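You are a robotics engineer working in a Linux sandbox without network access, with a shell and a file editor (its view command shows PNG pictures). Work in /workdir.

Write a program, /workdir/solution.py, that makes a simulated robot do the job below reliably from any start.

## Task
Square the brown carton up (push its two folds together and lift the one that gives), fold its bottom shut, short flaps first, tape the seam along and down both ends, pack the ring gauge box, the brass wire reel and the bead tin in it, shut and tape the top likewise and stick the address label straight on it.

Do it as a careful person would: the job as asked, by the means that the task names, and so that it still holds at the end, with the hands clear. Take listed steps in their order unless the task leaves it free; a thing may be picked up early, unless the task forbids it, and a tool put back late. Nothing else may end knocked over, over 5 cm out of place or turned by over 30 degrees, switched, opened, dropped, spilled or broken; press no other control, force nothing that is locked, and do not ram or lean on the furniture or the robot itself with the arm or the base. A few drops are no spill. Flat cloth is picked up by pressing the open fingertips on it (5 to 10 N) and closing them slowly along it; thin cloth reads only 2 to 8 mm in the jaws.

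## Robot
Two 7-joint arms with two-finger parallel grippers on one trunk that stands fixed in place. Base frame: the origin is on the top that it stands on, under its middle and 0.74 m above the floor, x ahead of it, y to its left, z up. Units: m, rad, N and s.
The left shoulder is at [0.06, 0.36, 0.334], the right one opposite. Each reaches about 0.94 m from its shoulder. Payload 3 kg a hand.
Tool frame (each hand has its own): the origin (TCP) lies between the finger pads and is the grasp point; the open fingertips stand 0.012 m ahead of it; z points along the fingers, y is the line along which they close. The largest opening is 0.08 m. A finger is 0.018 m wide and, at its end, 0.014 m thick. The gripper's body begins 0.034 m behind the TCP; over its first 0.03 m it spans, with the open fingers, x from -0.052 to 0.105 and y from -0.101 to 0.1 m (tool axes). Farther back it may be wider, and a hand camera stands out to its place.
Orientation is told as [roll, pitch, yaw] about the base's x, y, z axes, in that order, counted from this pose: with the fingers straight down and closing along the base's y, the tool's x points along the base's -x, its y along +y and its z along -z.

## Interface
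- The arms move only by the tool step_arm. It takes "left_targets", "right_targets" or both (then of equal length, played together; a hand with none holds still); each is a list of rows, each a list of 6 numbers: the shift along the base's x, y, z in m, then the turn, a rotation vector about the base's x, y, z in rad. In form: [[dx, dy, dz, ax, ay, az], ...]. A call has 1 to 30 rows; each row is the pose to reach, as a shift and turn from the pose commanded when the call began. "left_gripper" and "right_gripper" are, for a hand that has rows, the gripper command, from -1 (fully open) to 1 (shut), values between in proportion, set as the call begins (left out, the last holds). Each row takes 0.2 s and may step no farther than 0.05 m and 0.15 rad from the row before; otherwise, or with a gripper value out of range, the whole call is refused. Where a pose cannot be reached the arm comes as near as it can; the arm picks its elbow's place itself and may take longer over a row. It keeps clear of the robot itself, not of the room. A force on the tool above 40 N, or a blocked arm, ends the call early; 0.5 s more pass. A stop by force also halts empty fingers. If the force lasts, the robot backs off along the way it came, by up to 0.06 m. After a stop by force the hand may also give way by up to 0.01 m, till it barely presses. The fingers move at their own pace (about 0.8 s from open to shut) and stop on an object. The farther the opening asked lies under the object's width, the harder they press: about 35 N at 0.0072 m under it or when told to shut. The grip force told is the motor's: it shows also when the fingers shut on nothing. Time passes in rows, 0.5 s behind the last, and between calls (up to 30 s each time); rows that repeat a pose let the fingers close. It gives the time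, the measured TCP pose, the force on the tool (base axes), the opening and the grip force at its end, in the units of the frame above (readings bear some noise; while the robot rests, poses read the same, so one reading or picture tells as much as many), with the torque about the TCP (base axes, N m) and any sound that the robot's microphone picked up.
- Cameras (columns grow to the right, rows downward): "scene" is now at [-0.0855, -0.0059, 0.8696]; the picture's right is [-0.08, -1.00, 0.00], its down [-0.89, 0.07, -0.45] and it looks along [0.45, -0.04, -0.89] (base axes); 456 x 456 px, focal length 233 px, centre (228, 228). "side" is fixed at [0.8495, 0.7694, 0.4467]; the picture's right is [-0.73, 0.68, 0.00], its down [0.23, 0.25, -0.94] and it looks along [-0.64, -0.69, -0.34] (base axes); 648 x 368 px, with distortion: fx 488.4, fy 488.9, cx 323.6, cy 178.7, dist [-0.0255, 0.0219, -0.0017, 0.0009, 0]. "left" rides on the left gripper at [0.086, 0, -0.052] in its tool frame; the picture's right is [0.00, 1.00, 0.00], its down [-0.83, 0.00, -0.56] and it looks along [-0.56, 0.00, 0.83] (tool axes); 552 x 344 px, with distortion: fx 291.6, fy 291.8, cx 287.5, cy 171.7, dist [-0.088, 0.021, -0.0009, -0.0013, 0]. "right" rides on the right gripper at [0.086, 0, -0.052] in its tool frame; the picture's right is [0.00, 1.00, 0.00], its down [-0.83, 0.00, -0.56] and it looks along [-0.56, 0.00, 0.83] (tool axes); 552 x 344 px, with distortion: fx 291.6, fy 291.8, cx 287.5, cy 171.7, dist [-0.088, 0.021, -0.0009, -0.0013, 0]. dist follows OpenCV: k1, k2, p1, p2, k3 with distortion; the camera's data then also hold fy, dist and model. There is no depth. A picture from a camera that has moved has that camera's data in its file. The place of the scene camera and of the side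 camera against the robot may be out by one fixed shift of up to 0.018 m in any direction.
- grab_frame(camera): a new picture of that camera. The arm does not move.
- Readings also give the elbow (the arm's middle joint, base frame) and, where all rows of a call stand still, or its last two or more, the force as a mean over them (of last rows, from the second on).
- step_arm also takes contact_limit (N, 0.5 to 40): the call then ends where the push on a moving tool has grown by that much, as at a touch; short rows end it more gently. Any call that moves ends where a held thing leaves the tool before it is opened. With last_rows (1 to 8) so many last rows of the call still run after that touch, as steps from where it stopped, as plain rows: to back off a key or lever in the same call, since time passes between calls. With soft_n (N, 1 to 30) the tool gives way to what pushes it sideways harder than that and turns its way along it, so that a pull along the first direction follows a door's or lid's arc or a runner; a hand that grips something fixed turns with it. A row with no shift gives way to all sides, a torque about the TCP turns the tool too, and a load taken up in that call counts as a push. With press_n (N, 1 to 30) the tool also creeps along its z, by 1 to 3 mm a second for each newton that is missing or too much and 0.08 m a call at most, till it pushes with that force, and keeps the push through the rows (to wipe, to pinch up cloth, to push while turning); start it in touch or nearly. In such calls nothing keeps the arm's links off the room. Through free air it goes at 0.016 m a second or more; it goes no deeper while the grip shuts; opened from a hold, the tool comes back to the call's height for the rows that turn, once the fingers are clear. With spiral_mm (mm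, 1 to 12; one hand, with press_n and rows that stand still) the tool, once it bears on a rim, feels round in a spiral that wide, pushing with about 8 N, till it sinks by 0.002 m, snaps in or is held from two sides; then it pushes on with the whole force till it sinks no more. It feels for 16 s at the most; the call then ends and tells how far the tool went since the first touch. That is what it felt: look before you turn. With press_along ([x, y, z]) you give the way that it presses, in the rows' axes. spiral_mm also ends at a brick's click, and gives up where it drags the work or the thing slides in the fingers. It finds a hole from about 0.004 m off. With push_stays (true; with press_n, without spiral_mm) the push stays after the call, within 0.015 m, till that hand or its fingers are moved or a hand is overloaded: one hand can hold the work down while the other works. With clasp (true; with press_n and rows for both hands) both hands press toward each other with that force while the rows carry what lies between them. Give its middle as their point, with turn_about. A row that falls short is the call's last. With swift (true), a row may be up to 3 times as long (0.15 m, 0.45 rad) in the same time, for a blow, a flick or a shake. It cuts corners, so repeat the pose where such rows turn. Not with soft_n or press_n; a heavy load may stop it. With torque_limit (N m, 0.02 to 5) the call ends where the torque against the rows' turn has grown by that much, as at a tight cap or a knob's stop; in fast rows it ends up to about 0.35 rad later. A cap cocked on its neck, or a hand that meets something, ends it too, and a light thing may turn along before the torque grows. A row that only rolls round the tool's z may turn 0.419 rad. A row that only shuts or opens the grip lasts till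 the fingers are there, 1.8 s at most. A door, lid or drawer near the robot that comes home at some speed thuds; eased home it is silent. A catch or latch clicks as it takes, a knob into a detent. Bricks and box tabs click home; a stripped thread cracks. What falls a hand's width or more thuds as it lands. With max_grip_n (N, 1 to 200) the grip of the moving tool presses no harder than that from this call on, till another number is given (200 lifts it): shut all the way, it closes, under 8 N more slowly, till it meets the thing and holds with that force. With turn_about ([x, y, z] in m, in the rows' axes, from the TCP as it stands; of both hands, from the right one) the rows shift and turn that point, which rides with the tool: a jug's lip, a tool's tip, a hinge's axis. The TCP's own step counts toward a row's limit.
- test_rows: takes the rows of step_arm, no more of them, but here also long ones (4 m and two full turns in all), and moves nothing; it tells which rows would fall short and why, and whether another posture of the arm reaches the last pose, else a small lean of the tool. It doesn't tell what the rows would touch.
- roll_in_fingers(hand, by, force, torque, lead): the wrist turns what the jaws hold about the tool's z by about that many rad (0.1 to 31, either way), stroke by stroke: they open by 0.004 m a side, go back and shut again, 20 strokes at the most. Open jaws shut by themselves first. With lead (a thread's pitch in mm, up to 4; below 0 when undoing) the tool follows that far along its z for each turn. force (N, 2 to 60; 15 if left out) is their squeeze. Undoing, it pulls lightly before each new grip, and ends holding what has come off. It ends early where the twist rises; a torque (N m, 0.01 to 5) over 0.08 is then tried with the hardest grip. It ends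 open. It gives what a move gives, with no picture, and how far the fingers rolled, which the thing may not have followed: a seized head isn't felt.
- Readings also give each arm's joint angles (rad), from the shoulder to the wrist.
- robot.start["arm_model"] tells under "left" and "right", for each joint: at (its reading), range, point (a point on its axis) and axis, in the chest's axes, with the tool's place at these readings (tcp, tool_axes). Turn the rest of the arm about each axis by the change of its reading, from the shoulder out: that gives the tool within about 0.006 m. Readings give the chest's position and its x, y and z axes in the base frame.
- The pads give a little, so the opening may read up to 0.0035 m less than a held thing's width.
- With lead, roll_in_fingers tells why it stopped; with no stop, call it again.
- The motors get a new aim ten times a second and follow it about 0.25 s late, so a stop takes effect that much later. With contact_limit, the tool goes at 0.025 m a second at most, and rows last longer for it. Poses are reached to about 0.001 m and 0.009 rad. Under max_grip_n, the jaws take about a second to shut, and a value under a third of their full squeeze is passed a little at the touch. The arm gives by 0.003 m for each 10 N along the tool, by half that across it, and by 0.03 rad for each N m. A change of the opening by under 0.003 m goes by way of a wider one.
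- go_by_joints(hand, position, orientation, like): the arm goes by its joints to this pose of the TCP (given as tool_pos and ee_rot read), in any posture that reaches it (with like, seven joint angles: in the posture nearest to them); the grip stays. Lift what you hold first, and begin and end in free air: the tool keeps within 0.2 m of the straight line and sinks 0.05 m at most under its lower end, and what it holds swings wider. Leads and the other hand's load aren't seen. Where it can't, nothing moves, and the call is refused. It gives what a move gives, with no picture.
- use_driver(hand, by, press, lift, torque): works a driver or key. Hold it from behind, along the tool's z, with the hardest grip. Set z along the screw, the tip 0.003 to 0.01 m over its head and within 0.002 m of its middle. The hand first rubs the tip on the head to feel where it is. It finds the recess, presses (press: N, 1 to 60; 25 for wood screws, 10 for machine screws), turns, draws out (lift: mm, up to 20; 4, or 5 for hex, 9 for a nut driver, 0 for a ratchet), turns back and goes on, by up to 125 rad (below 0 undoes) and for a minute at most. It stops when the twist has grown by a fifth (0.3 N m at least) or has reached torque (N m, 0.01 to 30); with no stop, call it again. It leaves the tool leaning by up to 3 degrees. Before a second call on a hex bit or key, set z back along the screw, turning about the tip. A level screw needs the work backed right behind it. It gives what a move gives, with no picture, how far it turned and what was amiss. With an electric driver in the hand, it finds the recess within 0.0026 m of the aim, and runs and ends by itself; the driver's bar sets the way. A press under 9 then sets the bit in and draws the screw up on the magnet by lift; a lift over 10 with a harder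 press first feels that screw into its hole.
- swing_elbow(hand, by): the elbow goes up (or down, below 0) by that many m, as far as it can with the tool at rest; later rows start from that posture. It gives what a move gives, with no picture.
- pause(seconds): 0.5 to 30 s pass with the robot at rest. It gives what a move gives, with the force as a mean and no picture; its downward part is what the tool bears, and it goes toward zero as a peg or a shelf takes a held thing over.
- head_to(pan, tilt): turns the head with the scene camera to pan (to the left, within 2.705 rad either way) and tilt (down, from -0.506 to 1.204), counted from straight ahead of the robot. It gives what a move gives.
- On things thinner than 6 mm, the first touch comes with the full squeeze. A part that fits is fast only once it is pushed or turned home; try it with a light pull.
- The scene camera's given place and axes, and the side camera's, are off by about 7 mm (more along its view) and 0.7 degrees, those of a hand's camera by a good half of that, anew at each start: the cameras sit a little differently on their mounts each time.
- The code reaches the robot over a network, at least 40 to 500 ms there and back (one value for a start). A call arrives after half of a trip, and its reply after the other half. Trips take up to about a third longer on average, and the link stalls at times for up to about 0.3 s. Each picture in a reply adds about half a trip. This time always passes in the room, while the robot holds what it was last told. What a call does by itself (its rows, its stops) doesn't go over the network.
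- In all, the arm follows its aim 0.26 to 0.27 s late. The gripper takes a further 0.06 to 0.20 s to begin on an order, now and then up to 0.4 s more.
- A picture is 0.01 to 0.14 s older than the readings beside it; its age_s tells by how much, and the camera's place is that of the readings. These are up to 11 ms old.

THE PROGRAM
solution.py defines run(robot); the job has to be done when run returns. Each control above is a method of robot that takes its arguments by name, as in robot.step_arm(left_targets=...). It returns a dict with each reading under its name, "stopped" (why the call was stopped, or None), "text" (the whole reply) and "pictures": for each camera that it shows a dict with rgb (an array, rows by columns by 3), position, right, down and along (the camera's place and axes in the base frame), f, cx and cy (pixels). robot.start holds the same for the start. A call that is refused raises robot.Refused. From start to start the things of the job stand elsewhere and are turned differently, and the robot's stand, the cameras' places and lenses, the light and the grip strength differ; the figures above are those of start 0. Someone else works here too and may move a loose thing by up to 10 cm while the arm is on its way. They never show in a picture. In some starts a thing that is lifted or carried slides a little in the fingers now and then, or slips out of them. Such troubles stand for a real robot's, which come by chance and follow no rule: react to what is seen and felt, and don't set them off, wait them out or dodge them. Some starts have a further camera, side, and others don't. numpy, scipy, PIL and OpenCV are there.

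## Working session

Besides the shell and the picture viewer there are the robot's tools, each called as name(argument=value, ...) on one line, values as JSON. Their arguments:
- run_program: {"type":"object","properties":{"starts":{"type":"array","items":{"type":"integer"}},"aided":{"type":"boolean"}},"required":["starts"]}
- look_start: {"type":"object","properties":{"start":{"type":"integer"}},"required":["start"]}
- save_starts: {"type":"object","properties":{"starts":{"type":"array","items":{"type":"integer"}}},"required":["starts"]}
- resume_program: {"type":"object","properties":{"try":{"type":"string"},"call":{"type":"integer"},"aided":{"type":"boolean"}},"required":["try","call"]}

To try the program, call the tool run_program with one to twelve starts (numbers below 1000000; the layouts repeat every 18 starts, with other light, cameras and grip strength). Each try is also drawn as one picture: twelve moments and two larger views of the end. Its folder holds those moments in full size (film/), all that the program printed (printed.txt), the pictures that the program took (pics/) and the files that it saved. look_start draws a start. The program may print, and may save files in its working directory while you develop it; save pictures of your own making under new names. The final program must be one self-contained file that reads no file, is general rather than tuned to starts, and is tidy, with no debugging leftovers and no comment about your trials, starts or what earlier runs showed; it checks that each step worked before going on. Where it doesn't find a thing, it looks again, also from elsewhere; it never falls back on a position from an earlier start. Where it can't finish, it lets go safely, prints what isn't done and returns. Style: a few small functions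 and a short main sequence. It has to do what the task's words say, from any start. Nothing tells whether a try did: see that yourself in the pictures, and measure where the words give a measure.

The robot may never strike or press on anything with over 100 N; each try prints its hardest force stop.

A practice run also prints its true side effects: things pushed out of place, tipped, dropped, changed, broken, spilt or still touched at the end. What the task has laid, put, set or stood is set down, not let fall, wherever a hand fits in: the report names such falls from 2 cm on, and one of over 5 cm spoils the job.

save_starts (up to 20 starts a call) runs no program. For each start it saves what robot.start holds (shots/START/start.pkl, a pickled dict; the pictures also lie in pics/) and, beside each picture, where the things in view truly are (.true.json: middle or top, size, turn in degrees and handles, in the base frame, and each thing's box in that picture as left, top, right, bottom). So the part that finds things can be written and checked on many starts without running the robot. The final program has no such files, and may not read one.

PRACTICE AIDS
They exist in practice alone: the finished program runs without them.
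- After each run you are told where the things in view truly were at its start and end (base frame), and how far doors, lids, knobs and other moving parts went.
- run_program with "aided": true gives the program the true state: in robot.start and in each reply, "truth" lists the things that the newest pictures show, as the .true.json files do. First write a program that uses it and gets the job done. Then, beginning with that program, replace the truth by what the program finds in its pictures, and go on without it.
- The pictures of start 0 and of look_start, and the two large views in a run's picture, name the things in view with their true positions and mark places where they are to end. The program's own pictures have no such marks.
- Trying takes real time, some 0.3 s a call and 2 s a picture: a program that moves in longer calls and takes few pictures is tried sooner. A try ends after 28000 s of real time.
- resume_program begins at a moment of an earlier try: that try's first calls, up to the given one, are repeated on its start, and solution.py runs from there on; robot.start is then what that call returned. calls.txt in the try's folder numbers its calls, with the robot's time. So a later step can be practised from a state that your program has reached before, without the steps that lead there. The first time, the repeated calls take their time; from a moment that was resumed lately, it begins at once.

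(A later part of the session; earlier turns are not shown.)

run_program(starts=[162,163,164,165,166,167,168,169,170,171,172,173])

```text
start 162: the program ran to its end; ended at 988 s after 361 calls; force stops 0; side effects: none; picture: runs/066_start162/film.png
truly, at the start (base frame, m): brown carton middle [0.254, 0.135, 0.002], turned 90.0 degrees; ring gauge box middle [0.359, -0.137, 0.019], turned -79.0 degrees; brown carton inside top [0.299, 0.135, 0.079], turned 90.0 degrees; brass wire reel middle [0.268, -0.113, 0.017], turned -79.0 degrees; bead tin middle [0.284, -0.197, 0.018], turned -79.0 degrees; address label middle [0.08, -0.13, 0.075], turned 90.0 degrees; brown carton back bottom flap middle [0.343, 0.285, 0.011], turned to 0.0 degrees (shut 90.0, open 0.0); brown carton front bottom flap middle [0.343, 0.135, 0.002], turned to 0.0 degrees (shut 90.0, open 0.0); brown carton left bottom flap middle [0.339, 0.105, 0.008], turned to 0.0 degrees (shut 90.0, open 0.0); brown carton back wall middle [0.254, 0.285, 0.011], turned to 178.0 degrees (shut 90.0, open 0.0); brown carton left wall middle [0.254, 0.105, 0.008], turned to 2.0 degrees (shut 90.0, open 0.0); brown carton back top flap middle [0.165, 0.285, 0.011], turned to 0.0 degrees (shut 90.0, open 0.0); brown carton front top flap middle [0.165, 0.135, 0.002], turned to 0.0 degrees (shut 90.0, open 0.0); brown carton left top flap middle [0.169, 0.105, 0.008], turned to 0.0 degrees (shut 90.0, open 0.0)
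truly, at the end (base frame, m): brown carton middle [0.214, 0.159, 0.053], turned 80.0 degrees; ring gauge box middle [0.309, 0.141, 0.019], turned -10.0 degrees; brown carton inside top [0.29, 0.146, 0.008], turned 80.0 degrees; brass wire reel middle [0.334, 0.138, 0.047], turned 16.0 degrees; bead tin middle [0.275, 0.146, 0.048], turned 30.0 degrees; address label middle [0.321, 0.128, 0.105], turned -10.0 degrees; red tape gun middle [0.214, 0.54, 0.029], turned -170.0 degrees; brown carton right top flap middle [0.304, 0.216, 0.099], turned to 89.9 degrees (shut 90.0, open 0.0); brown carton right wall middle [0.309, 0.254, 0.053], turned to 87.5 degrees (shut 90.0, open 0.0)
truly, parts that move: brown carton back bottom flap turns from 90 (shut) to 0 (open) degrees: 0 at the start, -2 to 90.3 on the way, 89.9 at the end; brown carton front bottom flap turns from 90 (shut) to 0 (open) degrees: 0 at the start, 0 to 90.3 on the way, 89.9 at the end; brown carton left bottom flap turns from 90 (shut) to 0 (open) degrees: 0 at the start, 0 to 117.5 on the way, 89.7 at the end; brown carton back wall turns from 90 (shut) to 0 (open) degrees: 178 at the start, 45 to 178 on the way, 92.5 at the end; brown carton left wall turns from 90 (shut) to 0 (open) degrees: 2 at the start, 2 to 135 on the way, 87.5 at the end; brown carton back top flap turns from 90 (shut) to 0 (open) degrees: 0 at the start, -127.8 to 90.3 on the way, 90.2 at the end; brown carton front top flap turns from 90 (shut) to 0 (open) degrees: 0 at the start, -2.4 to 90.3 on the way, 90.1 at the end; brown carton left top flap turns from 90 (shut) to 0 (open) degrees: 0 at the start, 0 to 114 on the way, 89.9 at the end
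the carton is packed, taped and labelled

start 163: the program ran to its end; ended at 967 s after 362 calls; force stops 0; side effects: none; picture: runs/066_start163/film.png
truly, at the start (base frame, m): brown carton middle [0.254, 0.135, 0.002], turned 90.0 degrees; ring gauge box middle [0.325, -0.152, 0.019], turned -4.0 degrees; brown carton inside top [0.299, 0.135, 0.079], turned 90.0 degrees; brass wire reel middle [0.277, -0.234, 0.017], turned -4.0 degrees; bead tin middle [0.363, -0.24, 0.018], turned -4.0 degrees; address label middle [0.08, -0.13, 0.075], turned 90.0 degrees; brown carton back bottom flap middle [0.343, 0.285, 0.011], turned to 0.0 degrees (shut 90.0, open 0.0); brown carton front bottom flap middle [0.343, 0.135, 0.002], turned to 0.0 degrees (shut 90.0, open 0.0); brown carton left bottom flap middle [0.339, 0.105, 0.008], turned to 0.0 degrees (shut 90.0, open 0.0); brown carton back wall middle [0.254, 0.285, 0.011], turned to 178.0 degrees (shut 90.0, open 0.0); brown carton left wall middle [0.254, 0.105, 0.008], turned to 2.0 degrees (shut 90.0, open 0.0)
truly, at the end (base frame, m): brown carton middle [0.215, 0.16, 0.053], turned 81.0 degrees; ring gauge box middle [0.311, 0.142, 0.019], turned 171.0 degrees; brown carton inside top [0.291, 0.147, 0.008], turned 81.0 degrees; brass wire reel middle [0.331, 0.137, 0.047], turned 117.0 degrees; bead tin middle [0.281, 0.147, 0.048], turned 126.0 degrees; address label middle [0.321, 0.128, 0.105], turned -9.0 degrees; red tape gun middle [0.214, 0.541, 0.029], turned -171.0 degrees; brown carton right top flap middle [0.304, 0.218, 0.099], turned to 89.9 degrees (shut 90.0, open 0.0); brown carton right wall middle [0.309, 0.256, 0.052], turned to 87.5 degrees (shut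 90.0, open 0.0)
truly, parts that move: brown carton back bottom flap turns from 90 (shut) to 0 (open) degrees: 0 at the start, -2.2 to 90.3 on the way, 90 at the end; brown carton front bottom flap turns from 90 (shut) to 0 (open) degrees: 0 at the start, -1.5 to 90.3 on the way, 90 at the end; brown carton left bottom flap turns from 90 (shut) to 0 (open) degrees: 0 at the start, 0 to 115.3 on the way, 89.7 at the end; brown carton back wall turns from 90 (shut) to 0 (open) degrees: 178 at the start, 45 to 178 on the way, 92.5 at the end; brown carton left wall turns from 90 (shut) to 0 (open) degrees: 2 at the start, 2 to 135 on the way, 87.5 at the end; brown carton back top flap turns from 90 (shut) to 0 (open) degrees: 0 at the start, -128.5 to 90.3 on the way, 90.2 at the end; brown carton front top flap turns from 90 (shut) to 0 (open) degrees: 0 at the start, -1.9 to 90.3 on the way, 90.2 at the end; brown carton left top flap turns from 90 (shut) to 0 (open) degrees: 0 at the start, -0.3 to 110.9 on the way, 89.8 at the end
the carton is packed, taped and labelled

start 164: the program ran to its end; ended at 988 s after 371 calls; force stops 0; side effects: none; picture: runs/066_start164/film.png
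truly, at the start (base frame, m): ring gauge box middle [0.299, -0.213, 0.019], turned -76.0 degrees; brown carton inside top [0.299, 0.135, 0.079], turned 90.0 degrees; brass wire reel middle [0.206, -0.193, 0.017], turned -76.0 degrees; bead tin middle [0.227, -0.276, 0.018], turned -76.0 degrees; address label middle [0.08, -0.13, 0.075], turned 90.0 degrees; brown carton back bottom flap middle [0.343, 0.285, 0.011], turned to 0.0 degrees (shut 90.0, open 0.0); brown carton front bottom flap middle [0.343, 0.135, 0.002], turned to 0.0 degrees (shut 90.0, open 0.0); brown carton right bottom flap middle [0.339, 0.315, 0.004], turned to -0.0 degrees (shut 90.0, open 0.0); brown carton left bottom flap middle [0.339, 0.105, 0.008], turned to 0.0 degrees (shut 90.0, open 0.0); brown carton back wall middle [0.254, 0.285, 0.011], turned to 178.0 degrees (shut 90.0, open 0.0); brown carton right wall middle [0.254, 0.315, 0.004], turned to 2.0 degrees (shut 90.0, open 0.0); brown carton left wall middle [0.254, 0.105, 0.008], turned to 2.0 degrees (shut 90.0, open 0.0)
truly, at the end (base frame, m): brown carton middle [0.213, 0.156, 0.053], turned 80.0 degrees; ring gauge box middle [0.3, 0.138, 0.019], turned -12.0 degrees; brown carton inside top [0.289, 0.142, 0.008], turned 80.0 degrees; brass wire reel middle [0.331, 0.135, 0.047], turned 63.0 degrees; bead tin middle [0.274, 0.144, 0.048], turned 64.0 degrees; address label middle [0.321, 0.123, 0.105], turned -10.0 degrees; red tape gun middle [0.214, 0.542, 0.029], turned -171.0 degrees; brown carton right top flap middle [0.303, 0.212, 0.099], turned to 89.9 degrees (shut 90.0, open 0.0); brown carton right wall middle [0.309, 0.25, 0.052], turned to 87.5 degrees (shut 90.0, open 0.0)
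truly, parts that move: brown carton back bottom flap turns from 90 (shut) to 0 (open) degrees: 0 at the start, -1.5 to 90.3 on the way, 90 at the end; brown carton front bottom flap turns from 90 (shut) to 0 (open) degrees: 0 at the start, -1.2 to 90.3 on the way, 90 at the end; brown carton right bottom flap turns from 90 (shut) to 0 (open) degrees: -0 at the start, -0 to 119.5 on the way, 89.7 at the end; brown carton left bottom flap turns from 90 (shut) to 0 (open) degrees: 0 at the start, 0 to 116.8 on the way, 89.7 at the end; brown carton back wall turns from 90 (shut) to 0 (open) degrees: 178 at the start, 45 to 178 on the way, 92.5 at the end; brown carton right wall turns from 90 (shut) to 0 (open) degrees: 2 at the start, 2 to 135 on the way, 87.5 at the end; brown carton left wall turns from 90 (shut) to 0 (open) degrees: 2 at the start, 2 to 135 on the way, 87.5 at the end; brown carton back top flap turns from 90 (shut) to 0 (open) degrees: 0 at the start, -129 to 90.3 on the way, 90.2 at the end
the carton is packed, taped and labelled

start 165: the program ran to its end; ended at 1771 s after 586 calls; force stops 1, the hardest at 40 N; side effects: none; picture: runs/066_start165/film.png
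truly, at the start (base frame, m): ring gauge box middle [0.057, 0.128, 0.019], turned 179.0 degrees; brown carton inside top [0.051, -0.185, 0.079], turned -90.0 degrees; brass wire reel middle [0.1, 0.212, 0.017], turned 179.0 degrees; bead tin middle [0.014, 0.214, 0.018], turned 179.0 degrees; address label middle [0.27, 0.08, 0.075], turned -90.0 degrees; carton leaflet middle [0.516, -0.26, 0.133], turned -90.0 degrees; label feeder middle [0.296, 0.08, 0.038], turned -90.0 degrees
truly, at the end (base frame, m): ring gauge box middle [0.262, -0.223, 0.019], turned -159.0 degrees; brown carton inside top [0.282, -0.219, 0.008], turned -69.0 degrees; brass wire reel middle [0.239, -0.234, 0.047], turned -146.0 degrees; bead tin middle [0.284, -0.214, 0.048], turned 95.0 degrees; address label middle [0.259, -0.245, 0.105], turned 20.0 degrees; carton leaflet middle [0.515, -0.259, 0.133], turned -90.0 degrees; folded purple t-shirt middle [0.24, 0.672, 0.031], turned -89.0 degrees; brown carton front top flap middle [0.318, -0.206, 0.103], turned to 90.1 degrees (shut 90.0, open 0.0); folded purple t-shirt middle [0.249, 0.677, 0.01], turned -91.0 degrees; brown carton back top flap middle [0.247, -0.237, 0.103], turned to 90.2 degrees (shut 90.0, open 0.0); red tape gun middle [0.139, -0.592, 0.029], turned 12.0 degrees
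truly, parts that move: brown carton back top flap turns from 90 (shut) to 0 (open) degrees: 0 at the start, -129 to 90.3 on the way, 90.2 at the end; brown carton front top flap turns from 90 (shut) to 0 (open) degrees: 0 at the start, -1.9 to 90.3 on the way, 90.1 at the end; brown carton left top flap turns from 90 (shut) to 0 (open) degrees: 0 at the start, 0 to 109.3 on the way, 89.9 at the end; brown carton left wall turns from 90 (shut) to 0 (open) degrees: 2 at the start, 2 to 135 on the way, 88.3 at the end; brown carton right top flap turns from 90 (shut) to 0 (open) degrees: -0 at the start, -0 to 114.4 on the way, 89.9 at the end; brown carton right wall turns from 90 (shut) to 0 (open) degrees: 2 at the start, 2 to 92.4 on the way, 88.3 at the end; brown carton back wall turns from 90 (shut) to 0 (open) degrees: 178 at the start, 45 to 178 on the way, 91.7 at the end; brown carton back bottom flap turns from 90 (shut) to 0 (open) degrees: 0 at the start, -0.9 to 90.3 on the way, 90 at the end
shut_and_tape: a move was stopped (right hand): the force on the tool passed its limit at 40 N (the readings are from after the stop); the commanded pose is now the measured one
the carton is packed, taped and labelled

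start 166: the program ran to its end; ended at 1501 s after 508 calls; force stops 0; side effects: none; picture: runs/066_start166/film.png
truly, at the start (base frame, m): ring gauge box middle [0.086, 0.197, 0.019], turned 1.0 degrees; brown carton inside top [0.04, -0.161, 0.079], turned -103.0 degrees; brass wire reel middle [0.046, 0.11, 0.017], turned 1.0 degrees; bead tin middle [0.132, 0.113, 0.018], turned 1.0 degrees; address label middle [0.25, 0.057, 0.075], turned -105.0 degrees; carton leaflet middle [0.513, -0.234, 0.133], turned -82.0 degrees; label feeder middle [0.275, 0.05, 0.038], turned -105.0 degrees; red tape gun middle [0.145, -0.546, 0.029], turned -3.0 degrees; brown carton left top flap middle [0.173, -0.16, 0.008], turned to 0.0 degrees (shut 90.0, open 0.0); brown carton back top flap middle [0.137, -0.337, 0.011], turned to 0.0 degrees (shut 90.0, open 0.0); brown carton front top flap middle [0.17, -0.19, 0.002], turned to 0.0 degrees (shut 90.0, open 0.0)
truly, at the end (base frame, m): brown carton middle [0.352, -0.189, 0.053], turned -69.0 degrees; ring gauge box middle [0.268, -0.217, 0.019], turned 20.0 degrees; brass wire reel middle [0.236, -0.23, 0.047], turned -12.0 degrees; bead tin middle [0.287, -0.209, 0.048], turned -116.0 degrees; address label middle [0.256, -0.243, 0.105], turned 20.0 degrees; brown carton right top flap middle [0.304, -0.281, 0.099], turned to 89.8 degrees (shut 90.0, open 0.0); carton leaflet middle [0.509, -0.234, 0.133], turned -82.0 degrees; folded purple t-shirt middle [0.24, 0.672, 0.031], turned -89.0 degrees; brown carton front top flap middle [0.316, -0.203, 0.103], turned to 90.1 degrees (shut 90.0, open 0.0); red tape gun middle [0.148, -0.55, 0.029], turned -1.0 degrees; folded purple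 t-shirt middle [0.249, 0.677, 0.01], turned -91.0 degrees; brown carton back top flap middle [0.244, -0.231, 0.103], turned to 90.1 degrees (shut 90.0, open 0.0); brown carton right bottom flap middle [0.304, -0.281, 0.006], turned to 89.7 degrees (shut 90.0, open 0.0)
truly, parts that move: brown carton left top flap turns from 90 (shut) to 0 (open) degrees: 0 at the start, 0 to 113.6 on the way, 89.8 at the end; brown carton back top flap turns from 90 (shut) to 0 (open) degrees: 0 at the start, -127.4 to 90.3 on the way, 90.1 at the end; brown carton front top flap turns from 90 (shut) to 0 (open) degrees: 0 at the start, -2.1 to 90.3 on the way, 90.1 at the end; brown carton left wall turns from 90 (shut) to 0 (open) degrees: 2 at the start, 2 to 135 on the way, 89.5 at the end; brown carton right top flap turns from 90 (shut) to 0 (open) degrees: -0 at the start, -0 to 111.6 on the way, 89.8 at the end; brown carton back wall turns from 90 (shut) to 0 (open) degrees: 178 at the start, 45 to 178 on the way, 90.5 at the end; brown carton right bottom flap turns from 90 (shut) to 0 (open) degrees: -0 at the start, -0 to 113 on the way, 89.7 at the end; brown carton back bottom flap turns from 90 (shut) to 0 (open) degrees: 0 at the start, 0 to 90.3 on the way, 90 at the end
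the carton is packed, taped and labelled

start 167: the program ran to its end; ended at 1197 s after 396 calls; force stops 0; side effects: kit tray was pushed out of place; picture: runs/066_start167/film.png
truly, at the start (base frame, m): brown carton middle [0.06, 0.162, 0.002], turned 151.0 degrees; ring gauge box middle [0.315, 0.031, 0.019], turned 31.0 degrees; brown carton inside top [0.081, 0.201, 0.079], turned 151.0 degrees; brass wire reel middle [0.322, -0.064, 0.017], turned 31.0 degrees; bead tin middle [0.396, -0.02, 0.018], turned 31.0 degrees; address label middle [0.16, -0.09, 0.075], turned 104.0 degrees; picking tray middle [0.338, -0.008, 0.006], turned 31.0 degrees; label feeder middle [0.135, -0.097, 0.038], turned 104.0 degrees
truly, at the end (base frame, m): brown carton middle [0.159, 0.136, 0.052], turned 85.0 degrees; ring gauge box middle [0.254, 0.126, 0.019], turned 175.0 degrees; brown carton inside top [0.236, 0.13, 0.008], turned 85.0 degrees; brass wire reel middle [0.28, 0.124, 0.047], turned 162.0 degrees; bead tin middle [0.228, 0.128, 0.048], turned 162.0 degrees; address label middle [0.16, -0.09, 0.075], turned 104.0 degrees; folded purple t-shirt middle [0.588, -0.504, 0.031], turned 136.0 degrees; folded purple t-shirt middle [0.585, -0.513, 0.01], turned 134.0 degrees; picking tray middle [0.375, -0.299, 0.006], turned 16.0 degrees; brown carton right top flap middle [0.243, 0.201, 0.099], turned to 89.9 degrees (shut 90.0, open 0.0); brown carton right wall middle [0.245, 0.239, 0.052], turned to 87.5 degrees (shut 90.0, open 0.0)
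truly, parts that move: brown carton left bottom flap turns from 90 (shut) to 0 (open) degrees: 0 at the start, 0 to 112.7 on the way, 89.7 at the end; brown carton left wall turns from 90 (shut) to 0 (open) degrees: 2 at the start, 2 to 135 on the way, 87.5 at the end; brown carton front bottom flap turns from 90 (shut) to 0 (open) degrees: 0 at the start, 0 to 90.3 on the way, 90 at the end; brown carton left top flap turns from 90 (shut) to 0 (open) degrees: 0 at the start, 0 to 112.5 on the way, 89.9 at the end; brown carton front top flap turns from 90 (shut) to 0 (open) degrees: 0 at the start, -2.3 to 90.3 on the way, 90.2 at the end; brown carton back bottom flap turns from 90 (shut) to 0 (open) degrees: 0 at the start, -1.6 to 90.3 on the way, 90 at the end; brown carton back wall turns from 90 (shut) to 0 (open) degrees: 178 at the start, 45 to 178 on the way, 92.5 at the end; brown carton back top flap turns from 90 (shut) to 0 (open) degrees: 0 at the start, -129.5 to 90.3 on the way, 90 at the end
stick_label: the way to the address label is not free
stick_label: the way to the address label is not free
stick_label: the way to the address label is not free
not done: stick label, put back

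start 168: the program ran to its end; ended at 996 s after 370 calls; force stops 0; side effects: none; picture: runs/066_start168/film.png
truly, at the start (base frame, m): brown carton middle [0.287, 0.174, 0.002], turned 94.0 degrees; ring gauge box middle [0.271, -0.22, 0.019], turned -117.0 degrees; brown carton inside top [0.332, 0.178, 0.079], turned 94.0 degrees; brass wire reel middle [0.215, -0.144, 0.017], turned -117.0 degrees; bead tin middle [0.176, -0.22, 0.018], turned -117.0 degrees; address label middle [0.044, -0.146, 0.075], turned 91.0 degrees; brown carton front bottom flap middle [0.376, 0.181, 0.002], turned to 0.0 degrees (shut 90.0, open 0.0); brown carton left bottom flap middle [0.374, 0.151, 0.008], turned to 0.0 degrees (shut 90.0, open 0.0); brown carton back bottom flap middle [0.364, 0.33, 0.011], turned to 0.0 degrees (shut 90.0, open 0.0); brown carton left wall middle [0.289, 0.144, 0.008], turned to 2.0 degrees (shut 90.0, open 0.0); brown carton back wall middle [0.276, 0.324, 0.011], turned to 178.0 degrees (shut 90.0, open 0.0); picking tray middle [0.231, -0.199, 0.006], turned -117.0 degrees; brown carton left top flap middle [0.205, 0.138, 0.008], turned to 0.0 degrees (shut 90.0, open 0.0); brown carton front top flap middle [0.198, 0.168, 0.002], turned to 0.0 degrees (shut 90.0, open 0.0); brown carton back top flap middle [0.187, 0.317, 0.011], turned to 0.0 degrees (shut 90.0, open 0.0)
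truly, at the end (base frame, m): brown carton middle [0.215, 0.158, 0.053], turned 80.0 degrees; ring gauge box middle [0.306, 0.138, 0.019], turned -12.0 degrees; brown carton inside top [0.291, 0.144, 0.008], turned 80.0 degrees; brass wire reel middle [0.335, 0.131, 0.047], turned -23.0 degrees; bead tin middle [0.248, 0.146, 0.027], turned 72.0 degrees; address label middle [0.32, 0.116, 0.105], turned -11.0 degrees; brown carton right top flap middle [0.305, 0.213, 0.099], turned to 89.9 degrees (shut 90.0, open 0.0); brown carton right wall middle [0.311, 0.251, 0.052], turned to 88.3 degrees (shut 90.0, open 0.0); red tape gun middle [0.192, 0.575, 0.029], turned 170.0 degrees
truly, parts that move: brown carton front bottom flap turns from 90 (shut) to 0 (open) degrees: 0 at the start, 0 to 90.3 on the way, 90 at the end; brown carton left bottom flap turns from 90 (shut) to 0 (open) degrees: 0 at the start, 0 to 115 on the way, 89.7 at the end; brown carton back bottom flap turns from 90 (shut) to 0 (open) degrees: 0 at the start, -1.2 to 90.3 on the way, 90 at the end; brown carton left wall turns from 90 (shut) to 0 (open) degrees: 2 at the start, 2 to 135 on the way, 88.3 at the end; brown carton back wall turns from 90 (shut) to 0 (open) degrees: 178 at the start, 45 to 178 on the way, 91.7 at the end; brown carton left top flap turns from 90 (shut) to 0 (open) degrees: 0 at the start, -0.4 to 113.6 on the way, 89.8 at the end; brown carton front top flap turns from 90 (shut) to 0 (open) degrees: 0 at the start, -1.3 to 90.3 on the way, 90.1 at the end; brown carton back top flap turns from 90 (shut) to 0 (open) degrees: 0 at the start, -129.4 to 90.3 on the way, 90.2 at the end
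the carton is packed, taped and labelled

start 169: the program ran to its end; ended at 936 s after 362 calls; force stops 0; side effects: none; picture: runs/066_start169/film.png
truly, at the start (base frame, m): brown carton middle [0.254, 0.135, 0.002], turned 90.0 degrees; ring gauge box middle [0.279, -0.278, 0.019], turned -148.0 degrees; brown carton inside top [0.299, 0.135, 0.079], turned 90.0 degrees; brass wire reel middle [0.27, -0.184, 0.017], turned -148.0 degrees; bead tin middle [0.197, -0.229, 0.018], turned -148.0 degrees; address label middle [0.08, -0.13, 0.075], turned 90.0 degrees; brown carton back bottom flap middle [0.343, 0.285, 0.011], turned to 0.0 degrees (shut 90.0, open 0.0); brown carton front bottom flap middle [0.343, 0.135, 0.002], turned to 0.0 degrees (shut 90.0, open 0.0); brown carton right bottom flap middle [0.339, 0.315, 0.004], turned to -0.0 degrees (shut 90.0, open 0.0); brown carton left bottom flap middle [0.339, 0.105, 0.008], turned to 0.0 degrees (shut 90.0, open 0.0); brown carton back wall middle [0.254, 0.285, 0.011], turned to 178.0 degrees (shut 90.0, open 0.0)
truly, at the end (base frame, m): brown carton middle [0.215, 0.162, 0.053], turned 79.0 degrees; ring gauge box middle [0.304, 0.144, 0.019], turned -11.0 degrees; brown carton inside top [0.29, 0.148, 0.008], turned 79.0 degrees; brass wire reel middle [0.334, 0.14, 0.047], turned -39.0 degrees; bead tin middle [0.27, 0.15, 0.048], turned -9.0 degrees; address label middle [0.32, 0.126, 0.105], turned -11.0 degrees; red tape gun middle [0.214, 0.541, 0.029], turned -170.0 degrees; brown carton right top flap middle [0.305, 0.218, 0.099], turned to 89.9 degrees (shut 90.0, open 0.0); brown carton right wall middle [0.311, 0.256, 0.052], turned to 87.5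 degrees (shut 90.0, open 0.0)
truly, parts that move: brown carton back bottom flap turns from 90 (shut) to 0 (open) degrees: 0 at the start, -1.3 to 90.3 on the way, 90 at the end; brown carton front bottom flap turns from 90 (shut) to 0 (open) degrees: 0 at the start, 0 to 90.3 on the way, 89.9 at the end; brown carton right bottom flap turns from 90 (shut) to 0 (open) degrees: -0 at the start, -0 to 120.5 on the way, 89.7 at the end; brown carton left bottom flap turns from 90 (shut) to 0 (open) degrees: 0 at the start, 0 to 116.5 on the way, 89.7 at the end; brown carton back wall turns from 90 (shut) to 0 (open) degrees: 178 at the start, 45 to 178 on the way, 92.5 at the end; brown carton back top flap turns from 90 (shut) to 0 (open) degrees: 0 at the start, -129.6 to 90.3 on the way, 90.2 at the end; brown carton left wall turns from 90 (shut) to 0 (open) degrees: 2 at the start, 2 to 135 on the way, 87.5 at the end; brown carton front top flap turns from 90 (shut) to 0 (open) degrees: 0 at the start, -2.3 to 90.3 on the way, 90.2 at the end
the carton is packed, taped and labelled

start 170: the program ran to its end; ended at 610 s after 251 calls; force stops 3, the hardest at 40 N; side effects: none; picture: runs/066_start170/film.png
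truly, at the start (base frame, m): ring gauge box middle [0.19, -0.198, 0.019], turned 77.0 degrees; brown carton inside top [0.269, 0.077, 0.079], turned 88.0 degrees; brass wire reel middle [0.264, -0.258, 0.017], turned 77.0 degrees; bead tin middle [0.283, -0.174, 0.018], turned 77.0 degrees; address label middle [0.08, -0.13, 0.075], turned 90.0 degrees; brown carton front bottom flap middle [0.313, 0.075, 0.002], turned to 0.0 degrees (shut 90.0, open 0.0); brown carton left bottom flap middle [0.308, 0.045, 0.008], turned to 0.0 degrees (shut 90.0, open 0.0); brown carton back bottom flap middle [0.319, 0.225, 0.011], turned to 0.0 degrees (shut 90.0, open 0.0)
truly, at the end (base frame, m): brown carton middle [0.361, 0.113, 0.127], turned 79.0 degrees; ring gauge box middle [0.19, -0.198, 0.019], turned 77.0 degrees; brown carton inside top [0.286, 0.127, 0.171], turned 79.0 degrees; brass wire reel middle [0.264, -0.258, 0.017], turned 77.0 degrees; bead tin middle [0.283, -0.174, 0.018], turned 77.0 degrees; address label middle [0.08, -0.13, 0.075], turned 90.0 degrees; red tape gun middle [0.364, 0.521, 0.049], turned -99.0 degrees; brown carton right wall middle [0.306, 0.235, 0.127], turned to 87.8 degrees (shut 90.0, open 0.0); brown carton right bottom flap middle [0.297, 0.198, 0.174], turned to 88.7 degrees (shut 90.0, open 0.0); brown carton right top flap middle [0.306, 0.235, 0.042], turned to 0.3 degrees (shut 90.0, open 0.0); brown carton front bottom flap middle [0.331, 0.119, 0.2], turned to 52.9 degrees (shut 90.0, open 0.0); brown carton back bottom flap middle [0.241, 0.141, 0.2], turned to 52.9 degrees (shut 90.0, open 0.0)
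truly, parts that move: brown carton front bottom flap turns from 90 (shut) to 0 (open) degrees: 0 at the start, 0 to 90.3 on the way, 52.9 at the end; brown carton left bottom flap turns from 90 (shut) to 0 (open) degrees: 0 at the start, 0 to 117.2 on the way, 88.7 at the end; brown carton back bottom flap turns from 90 (shut) to 0 (open) degrees: 0 at the start, -1.8 to 90.3 on the way, 52.9 at the end; brown carton right bottom flap turns from 90 (shut) to 0 (open) degrees: -0 at the start, -0 to 116 on the way, 88.7 at the end; brown carton back wall turns from 90 (shut) to 0 (open) degrees: 178 at the start, 45 to 178 on the way, 92.2 at the end; brown carton right wall turns from 90 (shut) to 0 (open) degrees: 2 at the start, 2 to 135 on the way, 87.8 at the end; brown carton back top flap turns from 90 (shut) to 0 (open) degrees: 0 at the start, -1.5 to 2.5 on the way, 0.7 at the end; brown carton right top flap turns from 90 (shut) to 0 (open) degrees: -0 at the start, -0 to 0.4 on the way, 0.3 at the end
top); the commanded pose is now the measured one
fetch_gun: a move was stopped in row 13 (left hand): the arm was blocked (hand on something outside); the commanded pose is now the measured one
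fetch_gun: a move was stopped in row 13 (left hand): the arm was blocked (hand on something outside); the commanded pose is now the measured one
letting go: a move was stopped in row 2 (left hand): the arm was blocked (hand on something outside); the commanded pose is now the measured one
letting go: a move was stopped in row 2 (left hand): the arm was blocked (hand on something outside); the commanded pose is now the measured one
letting go: a move was stopped in row 3 (left hand): the arm was blocked (hand on something outside); the commanded pose is now the measured one
fetch_gun: a move was stopped in row 13 (left hand): the force on the tool passed its limit at 40 N (the readings are from after the stop); the commanded pose is now the measured one
letting go: a move was stopped in row 2 (left hand): the arm was blocked (hand on something outside); the commanded pose is now the measured one
letting go: a move was stopped in row 2 (left hand): the arm was blocked (hand on something outside); the commanded pose is now the measured one
letting go: a move was stopped in row 4 (left hand): the arm was blocked (hand on something outside); the commanded pose is now the measured one
shut_and_tape: the tape gun is not in the hand
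letting go: a move was stopped in row 3 (left hand): the arm was blocked (hand on something outside); the commanded pose is now the measured one
letting go: a move was stopped in row 3 (left hand): the arm was blocked (hand on something outside); the commanded pose is now the measured one
letting go: a move was stopped in row 2 (left hand): the arm was blocked (hand on something outside); the commanded pose is now the measured one
fetch_gun: a move was stopped in row 13 (left hand): the force on the tool passed its limit at 40 N (the readings are from after the stop); the commanded pose is now the measured one
fetch_gun: a move was stopped in row 13 (left hand): the arm was blocked (hand on something outside); the commanded pose is now the measured one
fetch_gun: a move was stopped in row 13 (left hand): the arm was blocked (hand on something outside); the commanded pose is now the measured one
shut_and_tape: the tape gun is not in the hand
not done: shut and tape, lay down, stand up, splay front flap, pack, shut and tape, stick label, put back

start 171: the program ran to its end; ended at 1064 s after 395 calls; force stops 1, the hardest at 40 N; side effects: none; picture: runs/066_start171/film.png
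truly, at the start (base frame, m): brown carton middle [0.299, 0.159, 0.002], turned 104.0 degrees; ring gauge box middle [0.231, -0.128, 0.019], turned 85.0 degrees; brown carton inside top [0.342, 0.17, 0.079], turned 104.0 degrees; brass wire reel middle [0.312, -0.177, 0.017], turned 85.0 degrees; bead tin middle [0.319, -0.091, 0.018], turned 85.0 degrees; address label middle [0.079, -0.166, 0.075], turned 108.0 degrees; brown carton back bottom flap middle [0.348, 0.326, 0.011], turned to 0.0 degrees (shut 90.0, open 0.0); brown carton front bottom flap middle [0.385, 0.181, 0.002], turned to 0.0 degrees (shut 90.0, open 0.0); brown carton left bottom flap middle [0.389, 0.151, 0.008], turned to 0.0 degrees (shut 90.0, open 0.0); brown carton back wall middle [0.262, 0.305, 0.011], turned to 178.0 degrees (shut 90.0, open 0.0); brown carton left wall middle [0.306, 0.13, 0.008], turned to 2.0 degrees (shut 90.0, open 0.0); brown carton back top flap middle [0.176, 0.283, 0.011], turned to 0.0 degrees (shut 90.0, open 0.0); picking tray middle [0.276, -0.132, 0.006], turned 85.0 degrees; brown carton left top flap middle [0.224, 0.109, 0.008], turned to 0.0 degrees (shut 90.0, open 0.0); brown carton front top flap middle [0.213, 0.138, 0.002], turned to 0.0 degrees (shut 90.0, open 0.0)
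truly, at the end (base frame, m): brown carton middle [0.215, 0.159, 0.053], turned 80.0 degrees; ring gauge box middle [0.309, 0.142, 0.019], turned 169.0 degrees; brown carton inside top [0.291, 0.145, 0.008], turned 80.0 degrees; brass wire reel middle [0.334, 0.137, 0.047], turned -165.0 degrees; bead tin middle [0.282, 0.147, 0.048], turned -164.0 degrees; address label middle [0.323, 0.131, 0.105], turned -11.0 degrees; red tape gun middle [0.234, 0.521, 0.029], turned -168.0 degrees; brown carton right top flap middle [0.304, 0.215, 0.099], turned to 89.9 degrees (shut 90.0, open 0.0); brown carton right wall middle [0.31, 0.253, 0.052], turned to 88.2 degrees (shut 90.0, open 0.0)
truly, parts that move: brown carton back bottom flap turns from 90 (shut) to 0 (open) degrees: 0 at the start, -1.7 to 90.3 on the way, 90 at the end; brown carton front bottom flap turns from 90 (shut) to 0 (open) degrees: 0 at the start, 0 to 90.3 on the way, 89.9 at the end; brown carton left bottom flap turns from 90 (shut) to 0 (open) degrees: 0 at the start, 0 to 112.8 on the way, 89.7 at the end; brown carton back wall turns from 90 (shut) to 0 (open) degrees: 178 at the start, 45 to 178 on the way, 91.8 at the end; brown carton left wall turns from 90 (shut) to 0 (open) degrees: 2 at the start, 2 to 135 on the way, 88.2 at the end; brown carton back top flap turns from 90 (shut) to 0 (open) degrees: 0 at the start, -128.6 to 90.3 on the way, 90.2 at the end; brown carton left top flap turns from 90 (shut) to 0 (open) degrees: 0 at the start, 0 to 114.2 on the way, 89.9 at the end; brown carton front top flap turns from 90 (shut) to 0 (open) degrees: 0 at the start, -1.5 to 90.3 on the way, 90.2 at the end
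pack: a move was stopped in row 26 (left hand): the force on the tool passed its limit at 40 N (the readings are from after the stop); the commanded pose is now the measured one
the carton is packed, taped and labelled

start 172: the program ran to its end; ended at 1037 s after 395 calls; force stops 0; side effects: none; picture: runs/066_start172/film.png
truly, at the start (base frame, m): ring gauge box middle [0.249, -0.198, 0.019], turned 119.0 degrees; brown carton inside top [0.299, 0.135, 0.079], turned 90.0 degrees; brass wire reel middle [0.343, -0.193, 0.017], turned 119.0 degrees; bead tin middle [0.302, -0.118, 0.018], turned 119.0 degrees; address label middle [0.08, -0.13, 0.075], turned 90.0 degrees; brown carton back bottom flap middle [0.343, 0.285, 0.011], turned to 0.0 degrees (shut 90.0, open 0.0); brown carton right bottom flap middle [0.339, 0.315, 0.004], turned to -0.0 degrees (shut 90.0, open 0.0); brown carton front bottom flap middle [0.343, 0.135, 0.002], turned to 0.0 degrees (shut 90.0, open 0.0); brown carton left bottom flap middle [0.339, 0.105, 0.008], turned to 0.0 degrees (shut 90.0, open 0.0); brown carton back wall middle [0.254, 0.285, 0.011], turned to 178.0 degrees (shut 90.0, open 0.0); brown carton right wall middle [0.254, 0.315, 0.004], turned to 2.0 degrees (shut 90.0, open 0.0); brown carton left wall middle [0.254, 0.105, 0.008], turned to 2.0 degrees (shut 90.0, open 0.0)
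truly, at the end (base frame, m): brown carton middle [0.213, 0.159, 0.053], turned 78.0 degrees; ring gauge box middle [0.3, 0.14, 0.019], turned 167.0 degrees; brown carton inside top [0.288, 0.144, 0.008], turned 78.0 degrees; brass wire reel middle [0.334, 0.134, 0.047], turned -134.0 degrees; bead tin middle [0.278, 0.145, 0.048], turned -132.0 degrees; address label middle [0.317, 0.122, 0.105], turned -12.0 degrees; red tape gun middle [0.216, 0.54, 0.029], turned -170.0 degrees; brown carton right top flap middle [0.304, 0.214, 0.099], turned to 89.9 degrees (shut 90.0, open 0.0); brown carton right wall middle [0.31, 0.252, 0.052], turned to 87.6 degrees (shut 90.0, open 0.0)
truly, parts that move: brown carton back bottom flap turns from 90 (shut) to 0 (open) degrees: 0 at the start, -2.2 to 90.3 on the way, 89.9 at the end; brown carton right bottom flap turns from 90 (shut) to 0 (open) degrees: -0 at the start, -0 to 110.6 on the way, 89.7 at the end; brown carton front bottom flap turns from 90 (shut) to 0 (open) degrees: 0 at the start, 0 to 90.3 on the way, 89.9 at the end; brown carton left bottom flap turns from 90 (shut) to 0 (open) degrees: 0 at the start, 0 to 119.1 on the way, 89.7 at the end; brown carton back wall turns from 90 (shut) to 0 (open) degrees: 178 at the start, 45 to 178 on the way, 92.4 at the end; brown carton right wall turns from 90 (shut) to 0 (open) degrees: 2 at the start, 2 to 135 on the way, 87.6 at the end; brown carton left wall turns from 90 (shut) to 0 (open) degrees: 2 at the start, 2 to 135 on the way, 87.6 at the end; brown carton back top flap turns from 90 (shut) to 0 (open) degrees: 0 at the start, -128.2 to 90.3 on the way, 90.2 at the end
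pack: a move was stopped in row 7 (right hand): the held thing left the tool; the commanded pose is now the measured one
the carton is packed, taped and labelled

start 173: the program ran to its end; ended at 1068 s after 362 calls; force stops 0; side effects: none; picture: runs/066_start173/film.png
truly, at the start (base frame, m): brown carton middle [0.156, 0.158, 0.002], turned 60.0 degrees; ring gauge box middle [0.204, -0.205, 0.019], turned 148.0 degrees; brown carton inside top [0.195, 0.136, 0.079], turned 60.0 degrees; brass wire reel middle [0.285, -0.156, 0.017], turned 148.0 degrees; bead tin middle [0.212, -0.11, 0.018], turned 148.0 degrees; address label middle [0.04, -0.133, 0.075], turned 83.0 degrees; brown carton back bottom flap middle [0.309, 0.242, 0.011], turned to 0.0 degrees (shut 90.0, open 0.0); brown carton right bottom flap middle [0.321, 0.27, 0.004], turned to -0.0 degrees (shut 90.0, open 0.0); brown carton back wall middle [0.232, 0.287, 0.011], turned to 178.0 degrees (shut 90.0, open 0.0); brown carton front bottom flap middle [0.233, 0.113, 0.002], turned to 0.0 degrees (shut 90.0, open 0.0); brown carton left bottom flap middle [0.214, 0.089, 0.008], turned to 0.0 degrees (shut 90.0, open 0.0)
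truly, at the end (base frame, m): brown carton middle [0.21, 0.163, 0.053], turned 80.0 degrees; ring gauge box middle [0.296, 0.146, 0.019], turned -12.0 degrees; brown carton inside top [0.285, 0.15, 0.008], turned 80.0 degrees; brass wire reel middle [0.327, 0.141, 0.047], turned -133.0 degrees; bead tin middle [0.275, 0.15, 0.048], turned -102.0 degrees; address label middle [0.315, 0.131, 0.105], turned -10.0 degrees; brown carton right top flap middle [0.3, 0.22, 0.099], turned to 89.9 degrees (shut 90.0, open 0.0); brown carton right wall middle [0.305, 0.258, 0.053], turned to 87.6 degrees (shut 90.0, open 0.0); red tape gun middle [0.172, 0.575, 0.029], turned 170.0 degrees; brown carton back top flap middle [0.325, 0.149, 0.103], turned to 90.2 degrees (shut 90.0, open 0.0)
truly, parts that move: brown carton back bottom flap turns from 90 (shut) to 0 (open) degrees: 0 at the start, -1.5 to 90.3 on the way, 89.9 at the end; brown carton right bottom flap turns from 90 (shut) to 0 (open) degrees: -0 at the start, -0 to 116.1 on the way, 89.7 at the end; brown carton back wall turns from 90 (shut) to 0 (open) degrees: 178 at the start, 45 to 178 on the way, 92.4 at the end; brown carton front bottom flap turns from 90 (shut) to 0 (open) degrees: 0 at the start, -0.5 to 90.3 on the way, 89.9 at the end; brown carton left bottom flap turns from 90 (shut) to 0 (open) degrees: 0 at the start, 0 to 117.5 on the way, 89.7 at the end; brown carton back top flap turns from 90 (shut) to 0 (open) degrees: 0 at the start, -128.7 to 90.3 on the way, 90.2 at the end; brown carton left wall turns from 90 (shut) to 0 (open) degrees: 2 at the start, 2 to 135 on the way, 87.6 at the end; brown carton front top flap turns from 90 (shut) to 0 (open) degrees: 0 at the start, -2 to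 90.3 on the way, 90.1 at the end
the carton is packed, taped and labelled
```

```bash
cd /workdir; cat src/70_label.py | sed -n 1,75p; sed -n '/^def take_gun/,/^def tape_seam/p' src/40_shut.py; head -c 1500 runs/066_start170/printed.txt; grep -n "stopped\|left the tool" runs/066_start170/calls.txt | head -8 | cut -c1-200; grep -n "^def search" -A22 src/*.py | cut -d- -f3-
```

```text
# ---------------------------------------------------------------- the label
# Its frame lies in its middle, with x toward the end that stands out of the feeder.

def on_label(rig, label, x, z):
    """The right hand, pinching the label's end."""
    return label @ tool(x, 0, z, pitch=50, yaw=90) @ ry(rig.either(45, -10))


def take_label(rig):
    rig.park('left')
    label = close_in(rig, 'right', 'address label', 0.3, lambda seen: [on_label(rig, seen, rig.either(0.15, 0.06), 0.11), on_label(rig, seen, rig.either(0.09, 0.072), 0.014)], 0.04)
    rig.go('right', on_label(rig, label, 0.049, 0.014), step=0.008)
    rig.grip('right', 0)
    rig.go('right', on_label(rig, label, 0.055, 0.03), on_label(rig, label, 0.075, 0.06), step=0.004)
    rig.go('right', on_label(rig, label, rig.either(0.12, 0.04), 0.14), step=0.02)


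def stick_label(rig):
    """Lays the label on the front flap with the right hand and presses it on with the left, from its free end."""
    def finger(x, z):
        return goal @ touching((x, 0, z), Z, tool(pitch=-18, roll=-29 * side))

    side = SIDE[rig.left]
    goal = rig.box @ at(0.033, -0.02 * side, UPRIGHT) @ rz(-90 * side)
    aside = shifted(rig.box, finger(-0.045, 0.08), 0.03, 0.16 * side, 0.1)
    take_label(rig)
    rig.go('right', on_label(rig, goal, 0.05, 0.16), on_label(rig, goal, 0.016, 0.1), step=0.02, swing=5)
    rig.go('left', aside, grip=0)
    hanging = goal @ at(0.016, 0, 0.1) @ ry(-51) @ at(-0.055)
    require(fit([rig.view('left')], label_model(False), hanging, (0.02, 0.02, 0.02, 15, 0), 4000)[1] > FOUND, 'the label is not in the fingers')
    rig.go('right', on_label(rig, goal, 0.016, 0.087), on_label(rig, goal, 0.032, 0.065), on_label(rig, goal, 0.042, 0.045), step=0.004)
    rig.go('left', shifted(rig.box, finger(-0.08, 0.06), 0.05), finger(-0.05, 0.025), finger(-0.045, 0.008), finger(-0.045, 0.003))
    rig.press('left', 10)
    rig.grip('right', 0.01)
    rig.go('right', on_label(rig, goal, 0.075, 0.04), step=0.003)
    rig.go('right', viewpoint(place(goal), 0.33, roll=47, pitch=rig.either(20, 0), yaw=heading(goal) + 90))
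    for x in (-0.025, -0.005, 0.015, 0.032, 0.048):
        rig.go('left', raised(rig.pose('left'), 0.012), finger(x, 0.012), finger(x, 0.003))
        rig.press('left', 10)
    rig.go('left', aside)
    label, score = fit([rig.view('right')], label_model(False), goal, (0.04, 0.04, 0, 25, 0), 4000)
    rig.park(*SIDE)
    if score < FOUND or apart(label, goal)[1] > 6:
        print('the label does not lie straight on the carton')


def take_gun(rig):
    def way(gun):
        hover = backed(gun @ ON_GUN, 0.06)
        require(clearance(hover, OPEN, surroundings(rig)) > 0, 'there is no room for the hand at the tape gun')
        return eased(rig.left, gun @ ON_GUN, 0.08, 0.12), hover

    rig.park(rig.left)
    grip = close_in(rig, rig.left, 'tape gun', 0.38, way, OPEN) @ ON_GUN
    rig.go(rig.left, grip, contact_limit=10)
    require(0.012 < rig.grip(rig.left, 0) < 0.03, 'the tape gun is not in the fingers')
    rig.held[rig.left] = 'tape gun'
    rig.taken.setdefault('tape gun', grip)
    rig.go(rig.left, eased(rig.left, grip, 0.01, 0.02), eased(rig.left, grip, 0.05, 0.1), GUN_CARRIED[rig.left])


def fetch_gun(rig):
    take_gun(rig)
    rig.posture(rig.left, GUN_CARRIED[rig.left], 'gun out')
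    rig.go(rig.left, GUN_TURNED[rig.left])
    rig.posture(rig.left, GUN_TURNED[rig.left], 'taping')


def put_down(rig, hand):
    """Sets the held thing down where the hand took it."""
    grip = rig.taken[rig.held[hand]]
    rig.go(hand, eased(hand, grip, 0.05, 0.1), eased(hand, grip, 0.01, 0.03), raised(grip, 0.015))
    rig.go(hand, raised(grip, -0.008), step=0.002, contact_limit=4)
    rig.grip(hand, min(rig.opening(hand) + 0.025, OPEN))
    del rig.held[hand]
    rig.go(hand, backed(grip, 0.05), eased(hand, grip, 0.08, 0.16))


def return_gun(rig):
    if rig.left not in rig.held:
        take_gun(rig)
    else:
        with suppress(OutOfReach):
            rig.go(rig.left, GUN_TURNED[rig.left], GUN_CARRIED[rig.left])
        if rig.either(True, rig.state[rig.left + '_joint angles'][1] > 0):
            rig.posture(rig.left, GUN_CARRIED[rig.left], 'gun back')
    put_down(rig, rig.left)
    rig.things['tape gun'] = rig.taken['tape gun'] @ inv(ON_GUN)


def retrieve_gun(rig):
    """Slides a gun that was lost, and lies where it cannot be taken, back to its place."""
    if 'tape gun' in rig.taken:
        home = rig.taken['tape gun'] @ inv(ON_GUN)
        if apart(rig.things['tape gun'], home)[0] > 0.05:
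            rig.homes.setdefault('tape gun', (rig.left, home))
            slide(rig, rig.left, 'tape gun', home)


def tape_seam(rig, box, rim):
shut_and_tape: a move was stopped in row 5 (left hand): the force on the tool passed its limit at 40 N (the readings are from after the stop); the commanded pose is now the measured one
fetch_gun: a move was stopped in row 13 (left hand): the arm was blocked (hand on something outside); the commanded pose is now the measured one
fetch_gun: a move was stopped in row 13 (left hand): the arm was blocked (hand on something outside); the commanded pose is now the measured one
letting go: a move was stopped in row 2 (left hand): the arm was blocked (hand on something outside); the commanded pose is now the measured one
letting go: a move was stopped in row 2 (left hand): the arm was blocked (hand on something outside); the commanded pose is now the measured one
letting go: a move was stopped in row 3 (left hand): the arm was blocked (hand on something outside); the commanded pose is now the measured one
fetch_gun: a move was stopped in row 13 (left hand): the force on the tool passed its limit at 40 N (the readings are from after the stop); the commanded pose is now the measured one
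letting go: a move was stopped in row 2 (left hand): the arm was blocked (hand on something outside); the commanded pose is now the measured one
letting go: a move was stopped in row 2 (left hand): the arm was blocked (hand on something outside); the commanded pose is now the measured one
letting go: a move was stopped in row 4 (left hand): the arm was blocked (hand on something outside); the commanded src/25_things.py:116:def search(rig, hand, name):
    """Looks for a thing from one place after another, keeping away from the other hand."""
    other = place(rig.pose('left' if hand == 'right' else 'right'))
    for x, y in ((0.45, 0.3), (0.25, 0.15), (0.1, 0.1), (0.15, 0.55), (-0.25, 0.55), (0.5, 0.6), (0.3, -0.1)):
        lookout = over((x, y * SIDE[hand], 0), 0.45, hand)
        if np.linalg.norm((place(lookout) - other)[:2]) < 0.3:
            continue
        rig.go(hand, lookout)
        pose, score = best_place(rig.view(hand), name)
        if score > FOUND + 0.05:
            rig.things[name] = pose
            return pose
    raise Trouble(f'the {name} is not to be seen')


def glance(rig, view, name, reach=0.13):
    """Brings the known place of a thing up to date; False if the view does not show it near there."""
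    model, middle = MODELS[name][0], middle_of(name)
    pose, score = fit([view], model, rig.things[name], (reach, reach, 0, 700 * reach, 0))
    turned, better = fit([view], model, pose @ middle @ rz(180) @ inv(middle), (0.04, 0.04, 0, 10, 0), 3000)
    if score > FOUND:
        rig.things[name] = turned if better > score else pose
    return score > FOUND
```

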